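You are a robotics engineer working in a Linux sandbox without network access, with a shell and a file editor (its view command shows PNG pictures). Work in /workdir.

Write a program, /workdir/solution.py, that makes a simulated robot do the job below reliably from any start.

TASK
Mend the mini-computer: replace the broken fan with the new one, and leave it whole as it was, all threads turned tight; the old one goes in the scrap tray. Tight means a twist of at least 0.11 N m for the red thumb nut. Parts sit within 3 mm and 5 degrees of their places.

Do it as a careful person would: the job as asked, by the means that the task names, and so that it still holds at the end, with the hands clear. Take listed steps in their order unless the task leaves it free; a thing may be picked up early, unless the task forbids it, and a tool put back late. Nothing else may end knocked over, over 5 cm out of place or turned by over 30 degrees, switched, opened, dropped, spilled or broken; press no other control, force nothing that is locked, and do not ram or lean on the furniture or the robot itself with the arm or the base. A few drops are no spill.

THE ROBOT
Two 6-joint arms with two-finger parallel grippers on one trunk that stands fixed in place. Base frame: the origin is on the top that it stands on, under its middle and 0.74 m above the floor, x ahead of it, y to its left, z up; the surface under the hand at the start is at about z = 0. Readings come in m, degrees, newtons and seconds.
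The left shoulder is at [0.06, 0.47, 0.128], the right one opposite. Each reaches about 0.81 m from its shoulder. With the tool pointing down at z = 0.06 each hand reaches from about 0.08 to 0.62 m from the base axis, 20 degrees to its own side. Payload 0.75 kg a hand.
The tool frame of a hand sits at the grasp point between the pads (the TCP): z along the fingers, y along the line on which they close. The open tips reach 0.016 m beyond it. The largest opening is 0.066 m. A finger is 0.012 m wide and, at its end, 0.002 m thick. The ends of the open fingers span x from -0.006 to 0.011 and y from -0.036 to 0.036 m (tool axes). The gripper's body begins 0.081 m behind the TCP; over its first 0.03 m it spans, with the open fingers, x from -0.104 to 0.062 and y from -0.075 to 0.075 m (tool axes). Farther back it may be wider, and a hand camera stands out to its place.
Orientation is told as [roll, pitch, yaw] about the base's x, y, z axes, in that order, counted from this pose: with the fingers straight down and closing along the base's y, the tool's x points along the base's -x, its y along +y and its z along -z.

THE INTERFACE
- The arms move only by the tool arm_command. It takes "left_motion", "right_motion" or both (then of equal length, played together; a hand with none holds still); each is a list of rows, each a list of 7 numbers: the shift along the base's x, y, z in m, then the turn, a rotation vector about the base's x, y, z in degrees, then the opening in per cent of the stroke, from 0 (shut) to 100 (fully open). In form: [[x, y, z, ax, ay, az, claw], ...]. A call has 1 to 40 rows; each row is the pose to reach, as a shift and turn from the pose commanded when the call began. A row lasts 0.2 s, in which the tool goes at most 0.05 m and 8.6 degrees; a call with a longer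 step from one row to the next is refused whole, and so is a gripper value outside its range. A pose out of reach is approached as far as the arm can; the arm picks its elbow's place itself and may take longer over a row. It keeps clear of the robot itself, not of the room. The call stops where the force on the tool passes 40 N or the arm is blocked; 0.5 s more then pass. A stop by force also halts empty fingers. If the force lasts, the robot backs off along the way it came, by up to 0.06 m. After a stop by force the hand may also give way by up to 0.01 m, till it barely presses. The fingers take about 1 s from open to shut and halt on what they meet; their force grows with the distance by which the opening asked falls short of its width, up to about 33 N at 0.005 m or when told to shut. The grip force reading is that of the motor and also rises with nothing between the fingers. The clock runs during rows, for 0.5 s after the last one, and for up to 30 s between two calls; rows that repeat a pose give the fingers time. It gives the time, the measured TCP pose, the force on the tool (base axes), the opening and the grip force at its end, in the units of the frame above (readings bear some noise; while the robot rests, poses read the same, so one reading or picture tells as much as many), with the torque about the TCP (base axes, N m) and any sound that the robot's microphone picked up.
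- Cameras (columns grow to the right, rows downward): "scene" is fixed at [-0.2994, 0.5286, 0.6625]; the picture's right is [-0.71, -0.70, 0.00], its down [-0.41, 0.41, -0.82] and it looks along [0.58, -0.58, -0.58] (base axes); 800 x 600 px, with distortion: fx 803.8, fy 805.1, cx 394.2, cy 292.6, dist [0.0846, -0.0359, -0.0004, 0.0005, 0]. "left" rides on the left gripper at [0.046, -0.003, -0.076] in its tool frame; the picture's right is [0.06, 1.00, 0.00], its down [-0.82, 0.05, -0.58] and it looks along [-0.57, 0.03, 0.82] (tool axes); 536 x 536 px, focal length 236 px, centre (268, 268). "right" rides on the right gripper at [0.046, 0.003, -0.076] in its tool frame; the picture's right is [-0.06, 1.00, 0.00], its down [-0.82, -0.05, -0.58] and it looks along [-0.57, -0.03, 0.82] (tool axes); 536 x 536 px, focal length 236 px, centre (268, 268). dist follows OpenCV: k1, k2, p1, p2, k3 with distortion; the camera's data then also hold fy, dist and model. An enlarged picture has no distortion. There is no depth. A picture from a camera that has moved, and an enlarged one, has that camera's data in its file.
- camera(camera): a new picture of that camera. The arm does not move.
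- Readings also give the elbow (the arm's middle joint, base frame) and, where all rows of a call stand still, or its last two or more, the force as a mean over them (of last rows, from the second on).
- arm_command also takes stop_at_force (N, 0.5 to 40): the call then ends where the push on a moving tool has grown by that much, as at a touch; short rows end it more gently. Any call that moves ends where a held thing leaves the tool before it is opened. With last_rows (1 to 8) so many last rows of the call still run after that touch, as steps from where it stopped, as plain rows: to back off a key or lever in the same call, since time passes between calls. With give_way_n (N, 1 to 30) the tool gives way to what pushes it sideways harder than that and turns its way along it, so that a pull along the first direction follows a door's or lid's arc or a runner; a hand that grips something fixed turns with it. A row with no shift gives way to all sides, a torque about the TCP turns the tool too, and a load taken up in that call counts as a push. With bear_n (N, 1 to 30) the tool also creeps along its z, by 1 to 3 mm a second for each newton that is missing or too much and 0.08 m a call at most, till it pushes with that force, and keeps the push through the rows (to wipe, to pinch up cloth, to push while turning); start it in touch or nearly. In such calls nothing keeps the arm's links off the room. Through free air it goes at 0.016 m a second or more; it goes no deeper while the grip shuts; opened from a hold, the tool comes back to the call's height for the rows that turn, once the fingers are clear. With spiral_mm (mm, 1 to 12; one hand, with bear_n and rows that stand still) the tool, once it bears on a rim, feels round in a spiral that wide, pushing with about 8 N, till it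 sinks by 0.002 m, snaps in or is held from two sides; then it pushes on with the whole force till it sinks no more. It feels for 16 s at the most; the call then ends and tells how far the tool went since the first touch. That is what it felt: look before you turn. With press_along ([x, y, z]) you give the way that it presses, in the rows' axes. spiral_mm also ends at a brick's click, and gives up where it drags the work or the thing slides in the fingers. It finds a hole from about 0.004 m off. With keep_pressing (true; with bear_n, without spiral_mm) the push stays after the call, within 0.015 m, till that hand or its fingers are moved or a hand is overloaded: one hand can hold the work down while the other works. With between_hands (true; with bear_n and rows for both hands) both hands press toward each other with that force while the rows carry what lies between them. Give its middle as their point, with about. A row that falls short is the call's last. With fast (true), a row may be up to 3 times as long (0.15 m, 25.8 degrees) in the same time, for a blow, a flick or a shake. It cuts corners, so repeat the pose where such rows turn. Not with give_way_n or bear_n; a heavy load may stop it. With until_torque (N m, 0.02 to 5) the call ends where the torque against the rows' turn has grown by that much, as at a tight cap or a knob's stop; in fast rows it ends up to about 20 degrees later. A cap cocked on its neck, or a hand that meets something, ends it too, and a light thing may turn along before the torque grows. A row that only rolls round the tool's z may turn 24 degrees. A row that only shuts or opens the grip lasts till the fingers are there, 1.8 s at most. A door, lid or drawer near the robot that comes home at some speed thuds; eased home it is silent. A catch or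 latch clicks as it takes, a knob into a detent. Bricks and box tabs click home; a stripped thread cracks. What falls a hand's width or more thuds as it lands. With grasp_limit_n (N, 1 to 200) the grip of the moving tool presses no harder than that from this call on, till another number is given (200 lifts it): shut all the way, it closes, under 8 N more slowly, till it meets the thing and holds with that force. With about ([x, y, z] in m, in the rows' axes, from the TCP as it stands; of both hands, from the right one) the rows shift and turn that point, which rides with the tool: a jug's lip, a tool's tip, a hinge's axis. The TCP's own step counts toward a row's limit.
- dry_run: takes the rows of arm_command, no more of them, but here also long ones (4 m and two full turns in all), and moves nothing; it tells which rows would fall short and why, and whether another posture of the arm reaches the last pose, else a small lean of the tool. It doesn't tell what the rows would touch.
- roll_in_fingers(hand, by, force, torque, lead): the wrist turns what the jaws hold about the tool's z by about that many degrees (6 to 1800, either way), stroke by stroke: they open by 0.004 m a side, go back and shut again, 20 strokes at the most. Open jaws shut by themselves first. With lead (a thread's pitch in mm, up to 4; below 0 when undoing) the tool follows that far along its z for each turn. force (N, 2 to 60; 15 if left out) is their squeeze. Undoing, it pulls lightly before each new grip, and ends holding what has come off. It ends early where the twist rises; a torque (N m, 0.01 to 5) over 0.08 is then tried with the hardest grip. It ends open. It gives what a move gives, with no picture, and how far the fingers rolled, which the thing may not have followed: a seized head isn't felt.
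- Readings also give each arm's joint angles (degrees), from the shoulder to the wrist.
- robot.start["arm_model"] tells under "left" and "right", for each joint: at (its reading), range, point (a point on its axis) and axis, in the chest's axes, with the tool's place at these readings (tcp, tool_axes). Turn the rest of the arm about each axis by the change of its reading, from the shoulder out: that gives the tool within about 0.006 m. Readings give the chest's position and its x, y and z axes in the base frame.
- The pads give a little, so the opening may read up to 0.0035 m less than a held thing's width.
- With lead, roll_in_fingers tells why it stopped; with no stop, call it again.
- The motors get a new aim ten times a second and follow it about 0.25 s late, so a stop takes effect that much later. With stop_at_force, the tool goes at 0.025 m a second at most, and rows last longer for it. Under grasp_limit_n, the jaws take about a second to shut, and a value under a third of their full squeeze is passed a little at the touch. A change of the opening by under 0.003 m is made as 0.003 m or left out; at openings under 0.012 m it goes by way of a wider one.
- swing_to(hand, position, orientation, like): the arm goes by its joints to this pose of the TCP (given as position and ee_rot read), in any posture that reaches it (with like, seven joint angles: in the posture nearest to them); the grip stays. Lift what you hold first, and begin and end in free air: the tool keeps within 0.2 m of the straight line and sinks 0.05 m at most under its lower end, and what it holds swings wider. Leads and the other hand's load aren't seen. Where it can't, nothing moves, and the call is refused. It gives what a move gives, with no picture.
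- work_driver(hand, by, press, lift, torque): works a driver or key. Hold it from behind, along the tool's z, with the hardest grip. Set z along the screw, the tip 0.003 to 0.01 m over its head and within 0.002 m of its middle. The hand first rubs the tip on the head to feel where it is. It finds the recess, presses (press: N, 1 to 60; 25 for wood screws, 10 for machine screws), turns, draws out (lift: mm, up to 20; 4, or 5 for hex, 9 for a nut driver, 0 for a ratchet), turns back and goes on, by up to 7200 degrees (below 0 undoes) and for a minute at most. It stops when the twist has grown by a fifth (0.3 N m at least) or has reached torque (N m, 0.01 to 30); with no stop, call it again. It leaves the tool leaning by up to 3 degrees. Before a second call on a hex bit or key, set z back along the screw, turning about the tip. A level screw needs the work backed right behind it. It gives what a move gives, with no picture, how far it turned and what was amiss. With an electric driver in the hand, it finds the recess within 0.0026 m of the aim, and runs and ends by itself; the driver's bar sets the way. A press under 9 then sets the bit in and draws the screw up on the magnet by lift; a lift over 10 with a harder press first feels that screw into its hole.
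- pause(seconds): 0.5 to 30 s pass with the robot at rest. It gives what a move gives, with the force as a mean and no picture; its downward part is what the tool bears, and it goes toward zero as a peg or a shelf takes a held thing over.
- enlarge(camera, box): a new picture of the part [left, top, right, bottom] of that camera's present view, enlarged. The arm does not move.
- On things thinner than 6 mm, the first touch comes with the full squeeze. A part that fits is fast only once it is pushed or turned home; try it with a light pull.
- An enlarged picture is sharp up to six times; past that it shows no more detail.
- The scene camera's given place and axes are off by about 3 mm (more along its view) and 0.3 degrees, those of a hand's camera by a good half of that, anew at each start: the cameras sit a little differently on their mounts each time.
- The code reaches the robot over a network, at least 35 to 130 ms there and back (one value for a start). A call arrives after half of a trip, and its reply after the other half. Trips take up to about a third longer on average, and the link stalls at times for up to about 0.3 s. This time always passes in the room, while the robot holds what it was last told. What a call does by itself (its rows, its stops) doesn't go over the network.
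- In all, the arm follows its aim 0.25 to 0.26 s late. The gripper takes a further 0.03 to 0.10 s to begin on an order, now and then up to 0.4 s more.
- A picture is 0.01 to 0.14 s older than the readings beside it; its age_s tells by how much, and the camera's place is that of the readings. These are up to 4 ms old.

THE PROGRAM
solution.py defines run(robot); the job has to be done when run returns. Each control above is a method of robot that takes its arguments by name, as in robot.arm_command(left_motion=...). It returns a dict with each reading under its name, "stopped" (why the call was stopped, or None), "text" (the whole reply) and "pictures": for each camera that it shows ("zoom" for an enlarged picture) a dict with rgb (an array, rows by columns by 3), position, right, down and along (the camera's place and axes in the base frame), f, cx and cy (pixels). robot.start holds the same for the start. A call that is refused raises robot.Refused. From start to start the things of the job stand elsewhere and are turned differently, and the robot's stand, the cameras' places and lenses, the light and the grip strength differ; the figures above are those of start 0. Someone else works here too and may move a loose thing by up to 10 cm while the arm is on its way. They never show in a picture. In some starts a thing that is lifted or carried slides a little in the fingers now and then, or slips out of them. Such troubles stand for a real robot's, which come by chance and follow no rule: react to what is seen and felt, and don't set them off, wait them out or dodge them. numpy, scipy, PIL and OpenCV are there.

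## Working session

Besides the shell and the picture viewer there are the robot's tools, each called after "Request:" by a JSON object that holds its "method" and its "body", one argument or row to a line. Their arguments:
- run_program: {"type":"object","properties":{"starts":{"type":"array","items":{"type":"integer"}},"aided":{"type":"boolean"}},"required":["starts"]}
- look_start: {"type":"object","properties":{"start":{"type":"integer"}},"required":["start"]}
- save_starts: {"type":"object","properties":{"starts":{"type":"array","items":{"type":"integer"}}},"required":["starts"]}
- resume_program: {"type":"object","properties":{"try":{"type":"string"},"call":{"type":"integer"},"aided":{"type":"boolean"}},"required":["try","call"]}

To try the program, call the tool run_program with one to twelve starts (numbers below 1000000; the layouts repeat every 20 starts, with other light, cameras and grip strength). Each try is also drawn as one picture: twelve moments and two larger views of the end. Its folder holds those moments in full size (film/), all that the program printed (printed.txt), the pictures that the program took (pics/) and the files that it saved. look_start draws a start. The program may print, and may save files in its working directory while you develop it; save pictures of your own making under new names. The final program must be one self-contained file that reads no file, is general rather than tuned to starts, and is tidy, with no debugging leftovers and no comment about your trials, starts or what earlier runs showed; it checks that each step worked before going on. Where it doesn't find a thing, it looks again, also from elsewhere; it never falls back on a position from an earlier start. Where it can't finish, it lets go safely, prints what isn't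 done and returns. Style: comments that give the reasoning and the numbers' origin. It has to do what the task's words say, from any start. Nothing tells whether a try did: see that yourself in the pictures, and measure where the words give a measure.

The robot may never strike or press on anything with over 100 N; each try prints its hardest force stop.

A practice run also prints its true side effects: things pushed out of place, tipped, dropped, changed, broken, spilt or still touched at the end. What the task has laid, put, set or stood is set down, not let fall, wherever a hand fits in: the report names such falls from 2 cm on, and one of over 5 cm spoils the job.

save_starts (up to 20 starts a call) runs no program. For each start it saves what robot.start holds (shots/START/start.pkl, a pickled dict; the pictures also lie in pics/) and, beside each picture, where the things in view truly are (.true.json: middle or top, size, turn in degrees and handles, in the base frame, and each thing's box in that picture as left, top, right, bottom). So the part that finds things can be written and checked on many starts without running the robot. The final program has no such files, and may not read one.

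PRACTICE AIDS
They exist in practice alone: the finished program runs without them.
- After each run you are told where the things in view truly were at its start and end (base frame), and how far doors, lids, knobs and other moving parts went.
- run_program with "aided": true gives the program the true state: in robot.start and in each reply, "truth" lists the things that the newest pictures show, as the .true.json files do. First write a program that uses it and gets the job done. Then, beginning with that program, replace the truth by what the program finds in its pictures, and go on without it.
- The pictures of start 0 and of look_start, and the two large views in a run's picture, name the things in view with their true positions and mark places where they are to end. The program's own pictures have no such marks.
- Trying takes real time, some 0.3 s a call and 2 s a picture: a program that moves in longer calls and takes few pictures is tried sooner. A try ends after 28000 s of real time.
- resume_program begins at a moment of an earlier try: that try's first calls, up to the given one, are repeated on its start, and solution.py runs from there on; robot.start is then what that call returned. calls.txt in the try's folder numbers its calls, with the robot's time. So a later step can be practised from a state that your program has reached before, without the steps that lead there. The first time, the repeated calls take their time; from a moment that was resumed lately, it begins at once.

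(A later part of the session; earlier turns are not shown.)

```bash
cd /workdir; cat src/70_job.py src/40_arm.py
```

```text
# ---------------------------------------------------------------- the job

# One stroke of the wrist on a nut, in degrees.
STROKE_TURN = 160
# The task asks for 0.11 N m; the roll joint's friction makes the reading unsure by 0.04 N m.
TIGHT = 0.15


class Repair(Handling):
    def __init__(self, robot):
        super().__init__(robot)
        self.case_was_at = None

    def look_around(self):
        self.survey()
        # The arm with more bare bench round it takes the case apart, as it has room for the parts.
        self.arms.sort(key=lambda arm: -self.bare[cells_from(arm) < 0.5].sum())
        self.case_was_at = self.case.pose

    def bring_case_within_reach(self):
        """Slide the closed case a little, if the arms can't work on it where it stands."""
        if self.arms[0].reaches(self.case.pose, 0.005) and all(self.arm_for(
                self.case.pose @ nut.seat) for nut in self.nuts):
            return
        self.survey()
        here, yaw = self.case.pose[:3, 3], yaw_of(self.case.pose)
        spare, way = self.spare_room(self.case, yaw), norm(CELLS - here, axis=-1)
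        # The strokes on the nuts shift the case by up to 15 mm, which has to leave it within reach.
        beyond = np.max([np.min([cells_from(arm, apply(spun(yaw), nut.seat[:3, 3] * [1, 1, 0]))
                                 for arm in self.arms], 0) for nut in self.nuts], 0) - (REACH - 0.02)
        cost = way + 10 * np.maximum(beyond, 0) + np.min([
            0.1 * i + 10 * np.maximum(cells_from(arm) - (REACH - 0.025), 0) for i, arm in enumerate(self.arms)], 0)
        for share in (1, 0.7, 0.4):
            cost[at_cells(spare, here + share * (CELLS - here)) <= min(at_cells(spare, here), 0) - CELL] = np.inf
        if way.ravel()[cost.argmin()] > 0.01:
            self.slide_case(flat(*CELLS.reshape(-1, 3)[cost.argmin()], yaw))

    def over_nut(self, nut, yaw):
        return pose(nut.pose[:3, 3]) @ nut.grasp(yaw)

    def stroke_yaw(self, arm, nut):
        """The tool's yaw in the middle of the least awkward stroke."""
        def cost(yaw):
            q = arm.solve(self.over_nut(nut, yaw))
            if q is None or abs(q[5]) > ROLL - 10 - STROKE_TURN / 2:
                return np.inf
            return sum(self.awkwardness(arm, self.over_nut(nut, yaw + STROKE_TURN * share), nut)
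                       for share in (-0.5, -0.25, 0, 0.25, 0.5))

        return min(range(0, 360, 20), key=cost)

    def height_of(self, nut):
        """A nut's height over the lid, as reckoned from the turns so far."""
        return nut.local[2, 3] - nut.seat[2, 3] + THREAD

    def centre_on(self, arm, nut, yaw):
        """Put the roll axis on the nut's, or each stroke would drag the case about.
        Gives the nut's height over the lid as seen."""
        fit = locate(arm.view(CLOSE_UP), NUT_SHAPE, nut.pose, [2 * MM, 2 * MM, 2 * MM, 0.1, 0.1, 0.1])
        if fit.match < NUT_SHAPE.least:
            self.give_up_on(arm, nut)
        self.shift_case(fit.pose[:3, 3] - nut.pose[:3, 3])
        arm.settle(self.over_nut(nut, yaw), 1.2 * MM, 0, 1.8 * MM)
        return fit.pose[2, 3] - nut.seat[2, 3] + THREAD

    def turn_nut(self, arm, nut, angle, **options):
        """Grip a nut and turn it. Gives how far the hand turned, and whether the twist stopped it."""
        self.shut_on(arm, nut)
        before = arm.joints[5]
        reply = arm.roll(angle, **options)
        turned = np.sign(angle) * abs(arm.joints[5] - before)
        nut.local = raised(nut.seat, np.clip(self.height_of(nut) + PITCH * turned / 360, 0, THREAD) - THREAD)
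        return turned, "torque" in (reply["stopped"] or "")

    def turn_back(self, arm, nut, turned):
        arm.set_fingers(nut.width + 12 * MM)
        arm.roll(-turned)

    def arm_for_nut(self, nut):
        arm = self.arm_for(self.case.pose @ nut.seat)
        if not arm:
            raise Mishap("a nut is out of reach")
        return arm

    def come_over_nut(self, arm, nut, side):
        """Bring a hand over a nut on its stud, at one end of its stroke. Gives the tool's yaw."""
        yaw = self.stroke_yaw(arm, nut) + side * STROKE_TURN / 2
        self.approach(arm, nut, lambda: inv(nut.pose) @ self.over_nut(nut, yaw))
        arm.settle(raised(self.over_nut(nut, yaw), 0.014), 2 * MM, height=3 * MM)
        arm.go(self.over_nut(nut, yaw), step=0.01)
        return yaw

    def unscrew(self, nut):
        self.survey()
        arm = self.arm_for_nut(nut)
        spot = self.spot(nut, arm, arm)
        if spot is None:
            raise Mishap("there is no room for a nut")
        yaw = self.come_over_nut(arm, nut, -1)
        leads = []
        # Once the nut is at the top of its thread, half a turn more makes sure that it is off.
        for _ in range(30):
            # Its height as seen may be 1.5 mm off throughout, so only the change tells that it follows.
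            leads.append(self.centre_on(arm, nut, yaw) - self.height_of(nut))
            behind = np.mean(leads[:3]) - np.mean(leads[-3:])
            at_top = self.height_of(nut) > THREAD - 1e-6
            if at_top and behind > 1.5 * MM:
                nut.local, at_top, leads = raised(nut.seat, -behind), False, leads[:3]
            self.turn_nut(arm, nut, STROKE_TURN)
            if at_top:
                self.lift(arm, nut)
                self.set_down(arm, self.lying_at(nut, spot))
                return
            self.turn_back(arm, nut, STROKE_TURN)
        raise Mishap("a nut doesn't come off")

    def remove(self, part):
        """Take a part off the case and lay it on the bench."""
        if part.on and self.lid.on:
            self.bring_case_within_reach()
        if part.on and part in self.nuts:
            self.unscrew(part)
        else:
            self.put_aside(part)

    def scrap(self, fan):
        def goals():
            return self.turned(fan, raised(self.tray.pose, TRAY_FLOOR))

        arm = self.make_ready(fan, goals()[0], False)
        self.take(arm, fan, goals(), bool(fan.on))
        goal = self.easiest(arm, fan, inv(arm.grip), goals())[1]
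        self.travel(arm, raised(goal, 0.05) @ inv(arm.grip))
        self.look(arm, self.tray, 8 * MM)
        self.set_down(arm, goals())
        if apart(fan.pose, self.tray.pose) > 0.025:
            raise Missing(fan, "doesn't lie in the tray")
        fan.lay(inv(self.tray.pose) @ fan.pose, self.tray)

    def fetch(self, part):
        """Get a part into a hand that reaches its seat, once that is seen to be ready for it."""
        arm = self.make_ready(part, self.case.pose @ part.seat, True)
        goals = self.turned(part, self.case.pose @ part.seat)
        grasp = self.best_grasp(arm, part, goals, True)[1]
        self.clear_for(arm)
        arm.set_fingers(STROKE)
        view = self.overlook(arm, self.easiest(arm, part, grasp, goals)[1] @ grasp)
        under = {self.duct: self.new_fan, self.lid: self.duct}.get(part)
        if under:
            self.check_seat(under, arm.view(box_round(view, under.pose[:3, 3], 0.05)))
        self.take(arm, part, self.turned(part, self.case.pose @ part.seat), True)
        return arm

    def fit(self, part):
        """Put a part in its place in the case, and see that it lies there."""
        if part.on:
            self.put_aside(part)
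        arm = self.fetch(part)
        self.link.heard = ""
        T = self.enter(arm)
        if part is self.new_fan:
            # A push fit goes home under 30 N at the most, and is heard to snap.
            for depth in range(6, 31, 3):
                if "snap" in self.link.heard or arm.value("ft_force")[2] > 30:
                    break
                arm.go(raised(T, -depth * MM), free=False)
            part.fast = "snap" in self.link.heard
        part.lay(part.seat, self.case)
        self.let_go(arm)
        self.check_seat(part, arm.view() if part is self.lid else self.look(arm, self.case))
        if part is self.new_fan and not part.fast:
            raise Mishap("the new fan didn't snap in")

    def screw_on(self, nut):
        self.bring_case_within_reach()
        if not nut.on:
            arm = self.fetch(nut)
            self.enter(arm)
            nut.lay(nut.seat, self.case)
            self.let_go(arm)
        arm = self.arm_for_nut(nut)
        yaw, stops, leads = self.come_over_nut(arm, nut, 1), 0, []
        for stroke in range(30):
            height = self.centre_on(arm, nut, yaw)
            leads.append(height - self.height_of(nut))
            if stroke > 8 and self.height_of(nut) + np.mean(leads[-3:]) - np.mean(leads[:3]) > THREAD - 1.5 * MM:
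                nut.local = nut.seat
                arm.go(raised(arm.tool, 0.03))
                self.unscrew(nut)
                raise Mishap("a nut didn't catch its thread")
            # A stop comes 0.25 s late and the twist grows by 0.005 N m a degree, so the last turn is slow.
            low = min(height, self.height_of(nut)) < 0.8 * PITCH
            angle, pace = (STROKE_TURN / 2, 4) if low else (STROKE_TURN, 23)
            turned, tight = self.turn_nut(arm, nut, -angle, pace=pace, until_torque=TIGHT)
            # It counts as tight when it is down on the lid and has stood the twist in two grips running.
            stops = stops + 1 if tight and height < 1.5 * MM else 0
            if stops == 2:
                nut.fast = True
                self.let_go(arm)
                return
            self.turn_back(arm, nut, turned)
        raise Mishap("a nut doesn't get tight")

    def open_steps(self):
        """The steps that are left to do, as far as is known, by name."""
        if self.case_was_at is None:
            return [("the whole repair", self.look_around)]
        steps, named = [], dict(zip(self.nuts, ("first nut", "second nut")))
        for part in (*self.nuts, self.lid, self.duct):
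            if not self.new_fan.fast and (part.on or part.askew and self.old_fan.on is self.case):
                steps.append((f"taking off the {named.get(part, part.name)}", partial(self.remove, part)))
        if self.old_fan.on is not self.tray:
            steps.append(("scrapping the broken fan", partial(self.scrap, self.old_fan)))
        for part in (self.new_fan, self.duct, self.lid):
            if not (self.new_fan.fast and part.on):
                steps.append((f"fitting the {part.name}", partial(self.fit, part)))
        for nut in self.nuts:
            if not nut.fast:
                steps.append((f"tightening the {named[nut]}", partial(self.screw_on, nut)))
        # The task lets a thing end up to 50 mm and 30 degrees from where it was; half is allowed here.
        strayed = gap(self.case_was_at, self.case.pose)
        if norm(strayed[:2]) > 0.025 or abs(strayed[5]) > 15:
            steps.append(("sliding the case back", partial(self.slide_case, self.case_was_at)))
        return steps

    def empty_hand(self, arm):
        """Set down what a hand carries, or let go of what it grips."""
        if arm.load:
            spot = self.spot(arm.load, arm, arm)
            if spot is None:
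                raise Mishap(f"there is no room for the {arm.load.name}")
            self.set_down(arm, self.lying_at(arm.load, spot))
        elif arm.tool[2, 3] < 0.12:
            self.let_go(arm)

    def recover(self):
        for arm in self.arms:
            self.empty_hand(arm)
        self.survey()

    def withdraw(self, arm):
        """Leave with an empty hand. A load that finds no place is lowered where it is till it rests."""
        with suppress(Mishap, self.link.robot.Refused):
            if arm.load:
                self.empty_hand(arm)
        with suppress(Mishap, self.link.robot.Refused):
            if arm.load:
                height = (arm.tool @ arm.grip)[2, 3]
                arm.lower(raised(arm.tool, -height), height, 5 * MM)
        with suppress(Mishap, self.link.robot.Refused):
            if arm.opening == 0:
                self.let_go(arm)
        with suppress(Mishap, self.link.robot.Refused):
            self.go_home(arm)


def run(robot):
    repair, mishaps, shaken = Repair(robot), 0, False
    for _ in range(80):
        steps = repair.open_steps()
        if not steps or mishaps > 14:
            break
        name, step = ("clearing up", repair.recover) if shaken else steps[0]
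        try:
            step()
            shaken = False
        except (Mishap, robot.Refused) as mishap:
            print(f"While {name}: {mishap}.")
            mishaps, shaken = mishaps + 1, True
    for arm in repair.arms:
        repair.withdraw(arm)
    left = [name for name, _ in repair.open_steps()]
    print("Not done: " + ", ".join(left) + "." if left else "The fan is replaced.")


# ---------------------------------------------------------------- moving an arm

class Mishap(Exception):
    """A step didn't work, but may be tried again."""


class Link:
    """The robot with its latest readings and the sounds so far."""

    def __init__(self, robot):
        self.robot, self.reading, self.heard = robot, dict(robot.start), ""

    def call(self, control, **arguments):
        reply = getattr(self.robot, control)(**arguments)
        self.reading.update(reply)
        self.heard += str(reply.get("heard") or "")
        return reply


# How far each joint trails its aim through friction, in degrees; refined while the arm moves.
FRICTION = np.array([0.15, 0.8, 0.4, 0.17, 0.17, 0.15])
# Any move also ends about 0.5 mm and 0.15 degrees off by chance; this is as much for each joint.
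SCATTER = np.array([0.1, 0.14, 0.2, 0.16, 0.2, 0.15])


class Mover:
    """Brings an arm's read pose to where it is wanted.

    A joint comes to rest short of its aim by its sag under gravity plus its friction against the
    way it came. Both are estimated after each free move, and the next aim leads by as much."""

    def __init__(self, link, side):
        self.link, self.side = link, side
        self.chain = Chain(link.reading["arm_model"][side], np.array(link.reading["chest position"]))
        self.lag = np.c_[np.zeros(6), FRICTION]
        self.lag_spread = np.array([np.diag([1.0, (0.3 * f) ** 2]) for f in FRICTION])
        self.command = pose(self.value("position")) @ FINGERS_DOWN
        self.command_known = False
        self.opening = STROKE

    def value(self, name):
        return self.link.reading[f"{self.side}_{name}"]

    @property
    def read(self):
        T = pose(self.value("position"))
        T[:3, :3] = Rotation.from_euler("xyz", self.value("ee_rot"), degrees=True).as_matrix()
        return T @ FINGERS_DOWN

    @property
    def joints(self):
        told = np.array(self.value("joint angles"), float)[self.chain.used]
        exact = self.chain.inverse(self.read, told)
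        return told if exact is None else exact

    def send(self, poses, **options):
        """Command these poses, one to a row, in as few calls as may be. Gives the last reply."""
        while True:
            # A rotation vector from the call's first pose is only unique below half a turn.
            rows = []
            for T in poses[:40]:
                step = gap(self.command, T)
                if norm(step[3:]) > 165:
                    break
                rows.append([*step.tolist(), float(100 * self.opening / STROKE)])
            reply = self.link.call("arm_command", **{f"{self.side}_motion": rows}, **options)
            if reply["stopped"]:
                self.command = self.chain.forward(self.joints + self.lag[:, 0])
                self.command_known = False
                self.lag_spread[:, 0, 0] += 0.3
                return reply
            self.command, poses = poses[len(rows) - 1], poses[len(rows):]
            if not poses:
                return reply

    def drive(self, q, step=0.03, free=True, **options):
        """Move the joints evenly to q, with the tool going about step (m) in a row."""
        start = self.joints
        way = np.sign(q - start) * (abs(q - start) > 0.3 * SCATTER)
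        lead = self.lag[:, 0] + way * self.lag[:, 1]
        length = norm(gap(self.chain.forward(start), self.chain.forward(q))[:3])
        poses = [self.command]
        for share in np.linspace(0, 1, 2 + int(max(length / step, abs(q - start).max() / 7)))[1:]:
            last = poses[-1]
            leg = gap(last, self.chain.forward(start + share * (q - start) + lead))
            rows = 1 + int(max(norm(leg[:3]) / 0.048, norm(leg[3:]) / 8.4))
            poses += [moved(last, leg * (k + 1) / rows) for k in range(rows)]
        reply = self.send(poses[1:], **options)
        if free and not reply["stopped"]:
            self.learn(start, way, q + lead)
        return reply

    def learn(self, start, way, aim):
        """One Kalman step on each joint's sag and friction."""
        now = self.joints
        travel = abs(now - start)
        for j in range(6):
            came = way[j] or np.sign(now[j] - start[j]) * (travel[j] > 0.15)
            # The load on the joints changes with the whole posture.
            drift = min(1.0, 0.03 + 0.025 * travel[1:5].max() + 0.002 * travel[5]) * FRICTION[j]
            self.lag_spread[j] += np.diag([drift + 0.01, 0.2 * drift]) ** 2
            if came:
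                h, P = np.array([1.0, came]), self.lag_spread[j]
                gain = P @ h / (h @ P @ h + SCATTER[j] ** 2)
                self.lag[j] += gain * (aim[j] - now[j] - h @ self.lag[j])
                self.lag_spread[j] = P - np.outer(gain, h @ P)
        self.lag[:, 1] = np.clip(self.lag[:, 1], 0.6 * FRICTION, 1.6 * FRICTION)

    def get_in_step(self):
        """After a stop the commanded pose is only roughly known; a swing on the spot sets it."""
        if not self.command_known:
            T = self.chain.forward(self.joints + self.lag[:, 0])
            angles = Rotation.from_matrix((T @ FINGERS_DOWN)[:3, :3]).as_euler("xyz", degrees=True)
            try:
                self.link.call("swing_to", hand=self.side, position=T[:3, 3].tolist(),
                               orientation=angles.tolist(), like=list(self.value("joint angles")))
            except self.link.robot.Refused:
                return
            self.command, self.command_known = T, True
            self.lag_spread[:, 0, 0] += 0.3

    def relax(self):
        """Aim each joint at where it is, so that none is on the point of slipping."""
        return self.drive(self.joints, free=False)

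    def roll(self, angle, pace=23.0, **options):
        """Turn the last joint alone, anticlockwise as seen from above."""
        rows = 1 + int(abs(angle) / pace)
        return self.send([self.command @ spun(-angle * (k + 1) / rows) for k in range(rows)], **options)

    def set_fingers(self, opening, **options):
        self.opening = min(opening, STROKE)
        self.send([self.command], **options)
        return self.value("grip_width")
```

```bash
cd /workdir; cat src/55_look.py src/30_kin.py; ls runs | tail -15
```

```text
# ---------------------------------------------------------------- finding the things

def bare_cells(view):
    """The cells that show as bare bench: the largest patch of the picture without any edge, and
    other large ones of its colour. What is seen at under 23 degrees is left out."""
    light = np.log(cv2.GaussianBlur(view.smooth, (0, 0), 1.2))
    steep = np.hypot(*(cv2.Sobel(light.mean(-1), -1, *d) / 8 for d in ((1, 0), (0, 1))))
    even = cv2.erode(np.uint8((steep < 0.016) & (view.hidden == 0)), np.ones((3, 3)))
    k, seen = view.index(view.project(CELLS))
    seen &= norm(CELLS - view.pose[:3, 3], axis=-1) < 2.6 * view.pose[2, 3]
    patch = cv2.connectedComponents(even, connectivity=4)[1].ravel()[k] * seen
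    size = np.r_[0, np.bincount(patch.ravel())[1:]]
    colour = light.reshape(-1, 3)[k]
    off = colour - np.median(colour[patch == size.argmax()], axis=0)
    as_light = abs(np.bincount(patch.ravel(), off.mean(-1).ravel())) < 0.2 * size
    return (as_light & (size > 200))[patch] & (np.ptp(off, axis=-1) < 0.12)


def box_round(view, point, radius):
    """The square of a picture that shows all within radius of a point."""
    half = min(radius / view.pixel_size(point), view.size[0] / 2)
    middle = np.clip(view.project(point), half, view.size - half)
    return [int(v) for v in (*(middle - half), *(middle + half))]


class Sight(Bench):
    """Finds the things, and keeps their poses up to date."""

    def landmark(self, thing):
        """The thing whose fit tells best where this one is."""
        if self.case in (thing, thing.on):
            return self.lid if self.lid.on else self.case
        return thing

    def without_twin(self, view, thing):
        """The view with what could be taken for a thing hidden: the other nut, or the lid for the case."""
        for nut in self.nuts:
            if thing in self.nuts and nut is not thing and not nut.lost:
                view.hide(apply(nut.pose, nut.shape.body * [1.3, 1.3, 1]))
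        if thing is self.case and not self.lid.lost and self.lid.pose[2, 3] == 0:
            view.hide(apply(self.lid.pose, self.lid.shape.body * [1.1, 1.1, 1]))
        return view

    def chart(self, *views):
        """Add these views to the map, and give the cells that they show bare. Gaps under 35 mm
        wide are the shadows and rims of known things."""
        bare = np.any([bare_cells(view) for view in views], axis=0)
        self.ever_bare |= bare
        unknown = np.uint8(~self.ever_bare & (self.ground(CELLS, 0.03) == 0))
        self.strange = depth_in(cv2.morphologyEx(unknown, cv2.MORPH_OPEN, np.ones((7, 7))) > 0)
        return bare

    def without_clutter(self, view, thing):
        """The view with all hidden that is far from bare bench, for the leaflet has pictures of the parts."""
        view = copy.copy(view)
        view.blurred = {}
        view.hidden = view.hidden | (at_cells(self.strange, view.bench_points()) > thing.shape.radius + 0.015)
        return self.without_twin(view, thing)

    def survey(self):
        """With both hands out of the way, map the bare bench and find what is lost."""
        for arm in self.arms:
            self.go_home(arm)
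        scene = View(self.link.call("camera", camera="scene")["pictures"]["scene"])
        for arm in self.arms:
            arm.hide_in(scene)
        bare = self.chart(scene, *(arm.view() for arm in self.arms))
        self.bare = cv2.morphologyEx(np.uint8(bare), cv2.MORPH_CLOSE, np.ones((3, 3))) > 0
        for thing in self.things:
            if thing.lost:
                thing.searches += 1
                if not (isinstance(thing, Part) and thing.was_seen and self.hunt(thing)):
                    self.find(thing, scene)
                self.chart(scene)

    def find(self, thing, scene):
        """Search all the work area for a thing that lies level: in the scene picture, then from
        the hands at several places. The scene picture, which may mislead, is left out every other time."""
        mark = self.landmark(thing)
        shape = {self.new_fan: FAR_NEW_FAN_SHAPE, self.old_fan: FAR_OLD_FAN_SHAPE, self.duct: DUCT_SHAPE,
                 **dict.fromkeys(self.nuts, FALLEN_NUT_SHAPES[0])}.get(mark, mark.shape)
        if mark is self.lid and all(nut.on for nut in self.nuts):
            shape = SHUT_SHAPE
        height = mark.pose[2, 3] if mark.on else 0
        # Once the case is known, its two diagonals mustn't be mixed up.
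        turn = 12 if self.case in (mark, mark.on) and not all(nut.on for nut in self.nuts) else 90
        places = [None] * (thing.searches % 2) + [(0.25, 0.2), (0.38, 0.25), (0.2, 0.05), (0.36, 0.05),
                                                  (0.2, -0.1), (0.36, -0.12), (0.25, 0.38)]
        for place in places:
            guess = flat(*(place or (0.28, 0.06)), height, yaw_of(mark.pose))
            view, doubt = scene, [0.12, 0.12, 3 * MM, 0.4, 0.4, turn]
            if place:
                arm = self.nearest_arm(guess)
                self.clear_for(arm)
                arm.set_fingers(STROKE)
                self.travel(arm, flat(*place, CRUISE, 0) @ FINGERS_DOWN)
                view, doubt = arm.view(), arm.doubt(guess, 0.06, turn)
                self.chart(view)
            fit = locate(self.without_clutter(view, thing), shape, guess, doubt)
            if fit.match > 0.9 * shape.sure and fit.shown > 0.6:
                mark.seen_at(levelled(fit.pose, height))
                return
        raise Missing(thing, "is nowhere to be seen")

    def hunt(self, part):
        """Search for a part in any pose round where it fell or was last seen: from above, then
        from all sides. Gives whether it was found."""
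        arm, (x, y) = self.nearest_arm(part.pose), part.pose[:2, 3]
        arm = self.arms[0] if self.arms[0].reaches(part.pose) else arm
        point, radius = np.array([x, y, 0.03]), 0.1 if part.searches % 3 else 0.16
        self.clear_for(arm)
        arm.set_fingers(STROKE)
        # The camera looks under the gripper's body, so from the side that body is toward the part.
        above, aside = ([flat(x, y, 0.16, yaw + 50 * part.searches) @ FINGERS_DOWN @ pose((off, 0, 0))
                         for yaw in (0, 180, 90, 270)] for off in (0, 0.12))
        poses = [[arm.within(T, REACH - 0.035) for T in group] for group in (above, aside)]
        above, aside = ([T for T in group if self.awkwardness(arm, T, part) < 4] for group in poses)
        # From above, a nut looks the same on either end.
        above = above if part.shape.period or not aside else []
        # The views are kept in the case's frame, since the arm's sideways error differs between them.
        views, guesses, scores = [], [(part.shapes[1], part.seat)], [0]
        for T in above[:1] + aside + above[1:2]:
            self.travel(arm, T)
            view = arm.view()
            self.level(arm, view)
            self.chart(view)
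            view = self.without_clutter(arm.view(box_round(view, point, radius + part.shape.radius / 2)), part)
            view.pose = inv(self.case.pose) @ view.pose
            views.append(view)
            for shape in part.shapes[1:]:
                fit = locate_askew(view, shape, apply(inv(self.case.pose), point), radius)
                if fit.match > shape.least and -0.015 < apply(fit.pose, shape.body)[:, 2].min() < 0.065:
                    guesses.append((shape, fit.pose))
            scores, found = max((support(views, *guess) for guess in guesses), key=lambda pair: pair[0].sum())
            if len(views) > 1 and scores[1] > 1.1:
                break
        if np.mean(scores[:2]) < 0.9:
            return False
        self.note(part, max((self.case.pose @ found @ spun(yaw) for yaw in range(0, 360, part.shape.period or 360)),
                            key=lambda T: np.sum((T * part.pose)[:3, :3])))
        return True

    def nearest_seat(self, part, T):
        """The place on its thread that is nearest to a part at T, in the case's frame."""
        return raised(part.seat, np.clip(T[2, 3] - part.seat[2, 3], -part.thread, 0))

    def misfit(self, part, T):
        """How far a part at T is from its seat, in shares of the 3 mm and 5 degrees allowed."""
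        miss = gap(self.case.pose @ self.nearest_seat(part, T), T)
        yaw = wrap(miss[5], part.shape.period) if part.shape.period else 0
        return max(norm(miss[:2]) / (3 * MM), abs(miss[2]) / (3 * MM), tilt_of(T) / 5, abs(yaw) / 5)

    def note(self, part, T):
        """Take a part to lie at T: in its seat, scrapped, flat on the bench, or askew."""
        in_tray = inv(self.tray.pose) @ T
        if self.misfit(part, T) < 1:
            part.lay(self.nearest_seat(part, T), self.case)
        elif part is self.old_fan and (abs(apply(in_tray, part.shape.body)) < TRAY_SPACE).all():
            part.lay(in_tray, self.tray)
        elif tilt_of(T) < 7 and abs(T[2, 3]) < 8 * MM and not self.ground(T[:3, 3], 0, part):
            part.lay(levelled(T, 0))
        else:
            part.lay(T, askew=True)

    def level(self, arm, view):
        """Correct the arm's error by the case or the tray, if one of them is well in view."""
        for large in (self.landmark(self.case), self.tray):
            fit = locate(view, large.shape, large.pose, arm.doubt(large.pose, 8 * MM, 3))
            if fit.match > large.shape.least and fit.shown > 0.55:
                large.seen_at(arm.level_by(view, fit, large.pose[2, 3]))
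                break

    def give_up_on(self, arm, thing):
        """A thing doesn't show in its place. Either it has left the case, or the case has moved."""
        if thing.on is self.case and thing is not self.landmark(self.case):
            before = self.case.pose
            self.look(arm, self.case, 4 * MM)
            if apart(before, self.case.pose) < 8 * MM:
                thing.lay(thing.pose, askew=True)
                thing.fast = False
        raise Missing(thing.on or thing)

    def look(self, arm, thing, shift=2 * MM, mark=None):
        """Correct a thing's pose, and the arm's error, by a picture from where the hand is."""
        mark = mark or self.landmark(thing)
        shape = mark.shape
        view = self.without_twin(arm.view(CLOSE_UP if mark in self.nuts else None), mark)
        # A small thing's own fit is too poor in tilt, so a large one nearby has to give it.
        small = shape.radius < 0.05
        if mark not in self.nuts and (mark.askew or small and arm.doubt(mark.pose, 0, 0)[3] > 1):
            self.level(arm, view)
        if mark.askew:
            # A nut has only a few ways to rest, so its slant is known better than a picture tells it.
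            slant = 1000 * shift if shape.period else 1.5
            fit = locate(view, shape, mark.pose, np.array([shift] * 3 + [slant, slant, 1000 * shift]))
            if fit.match < shape.sure:
                fit = max(fit, *(locate_askew(view, other, mark.pose[:3, 3], 0.03) for other in mark.shapes[1:]),
                          key=Fit.worth)
        else:
            steady = np.where(small, [1, 1, 1, 0.1, 0.1, 1], 1)
            fit = locate(view, shape, mark.pose, arm.doubt(mark.pose, shift, 2 + 300 * shift) * steady)
            if fit.match < shape.sure:
                # Someone may have moved it by up to 0.1 m.
                far = locate(view, shape, mark.pose, [0.04, 0.04, 4 * MM, 2.5, 2.5, 12] * steady)
                if far.shown > 0.3 and far.match > (shape.sure if far.shown > 0.55 else 0.93):
                    fit = far
        # Past the lid in the hand, little more than two corners of the case show.
        if fit.match < shape.least * (0.75 if arm.load is self.lid else 1) or fit.shown < 0.1:
            self.give_up_on(arm, mark)
        if mark.askew:
            mark.lay(fit.pose, askew=True)
        else:
            mark.seen_at(arm.level_by(view, fit, mark.pose[2, 3], tilt=not small))
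        return view

    def overlook(self, arm, T):
        """Take a hand, turned as in T, to where its camera sees the whole case, and look."""
        T = pose(self.case.pose[:3, 3] + 0.15 * UP - T[:3, 3]) @ T @ pose((-0.01, 0, 0))
        self.travel(arm, arm.within(T, REACH - 0.025))
        view = self.look(arm, self.case, 8 * MM)
        self.chart(view)
        return view

    def check_seat(self, part, view):
        """Make sure by this view that a part lies in its seat."""
        fit = locate(view, part.shape, part.pose, np.array([2 * MM, 2 * MM, 2 * MM, 2, 2, 3]))
        if fit.match < part.shape.least or self.misfit(part, fit.pose) > 1:
            part.lay(fit.pose, askew=True)
            part.fast = False
            raise Missing(part, "doesn't lie in its place")


# ---------------------------------------------------------------- the arms' kinematics

class Chain:
    """An arm's six joints (the model's third is fixed); angles in degrees."""

    def __init__(self, model, chest):
        self.used = [i for i, (low, high) in enumerate(model["range"]) if high > low]
        self.at, self.range = (np.array(model[k], float)[self.used] for k in ("at", "range"))
        self.axis = np.array(model["axis"], float)[self.used]
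        self.axis /= norm(self.axis, axis=1, keepdims=True)
        self.point = np.array(model["point"])[self.used] + chest
        self.tool = from_axes(model["tool_axes"], np.array(model["tcp"]) + chest)

    def frames(self, q):
        """The tool's pose, and each joint's axis and a point on it."""
        T, axes, points = np.eye(4), [], []
        turns = Rotation.from_rotvec(self.axis * (q - self.at)[:, None], degrees=True).as_matrix()
        for R, axis, point in zip(turns, self.axis, self.point):
            axes.append(T[:3, :3] @ axis)
            points.append(apply(T, point))
            step = np.eye(4)
            step[:3, :3], step[:3, 3] = R, point - R @ point
            T = T @ step
        return T @ self.tool, np.array(axes), np.array(points)

    def forward(self, q):
        return self.frames(q)[0]

    def jacobian(self, q):
        """The tool's shift (m) and turn (degrees) for one degree of each joint."""
        T, axes, points = self.frames(q)
        return np.vstack([np.radians(np.cross(axes, T[:3, 3] - points)).T, axes.T])

    def inverse(self, T, q):
        """The angles nearest to q that give pose T, or None. The roll may lie outside its range."""
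        for _ in range(60):
            step = gap(self.forward(q), T)
            if norm(step[:3]) < 1e-6 and norm(step[3:]) < 1e-3:
                return q
            step = np.linalg.lstsq(self.jacobian(q), step, rcond=1e-9)[0]
            q = q + step * min(1, 20 / abs(step).max())
            q = np.r_[np.clip(q[:5], *self.range[:5].T), wrap(q[5])]
        return None
027_start209
027_start210
027_start211
028_start203
028_start207
028_start208
028_start211
028_start212
028_start213
028_start214
028_start215
028_start216
028_start217
028_start218
028_start219
```

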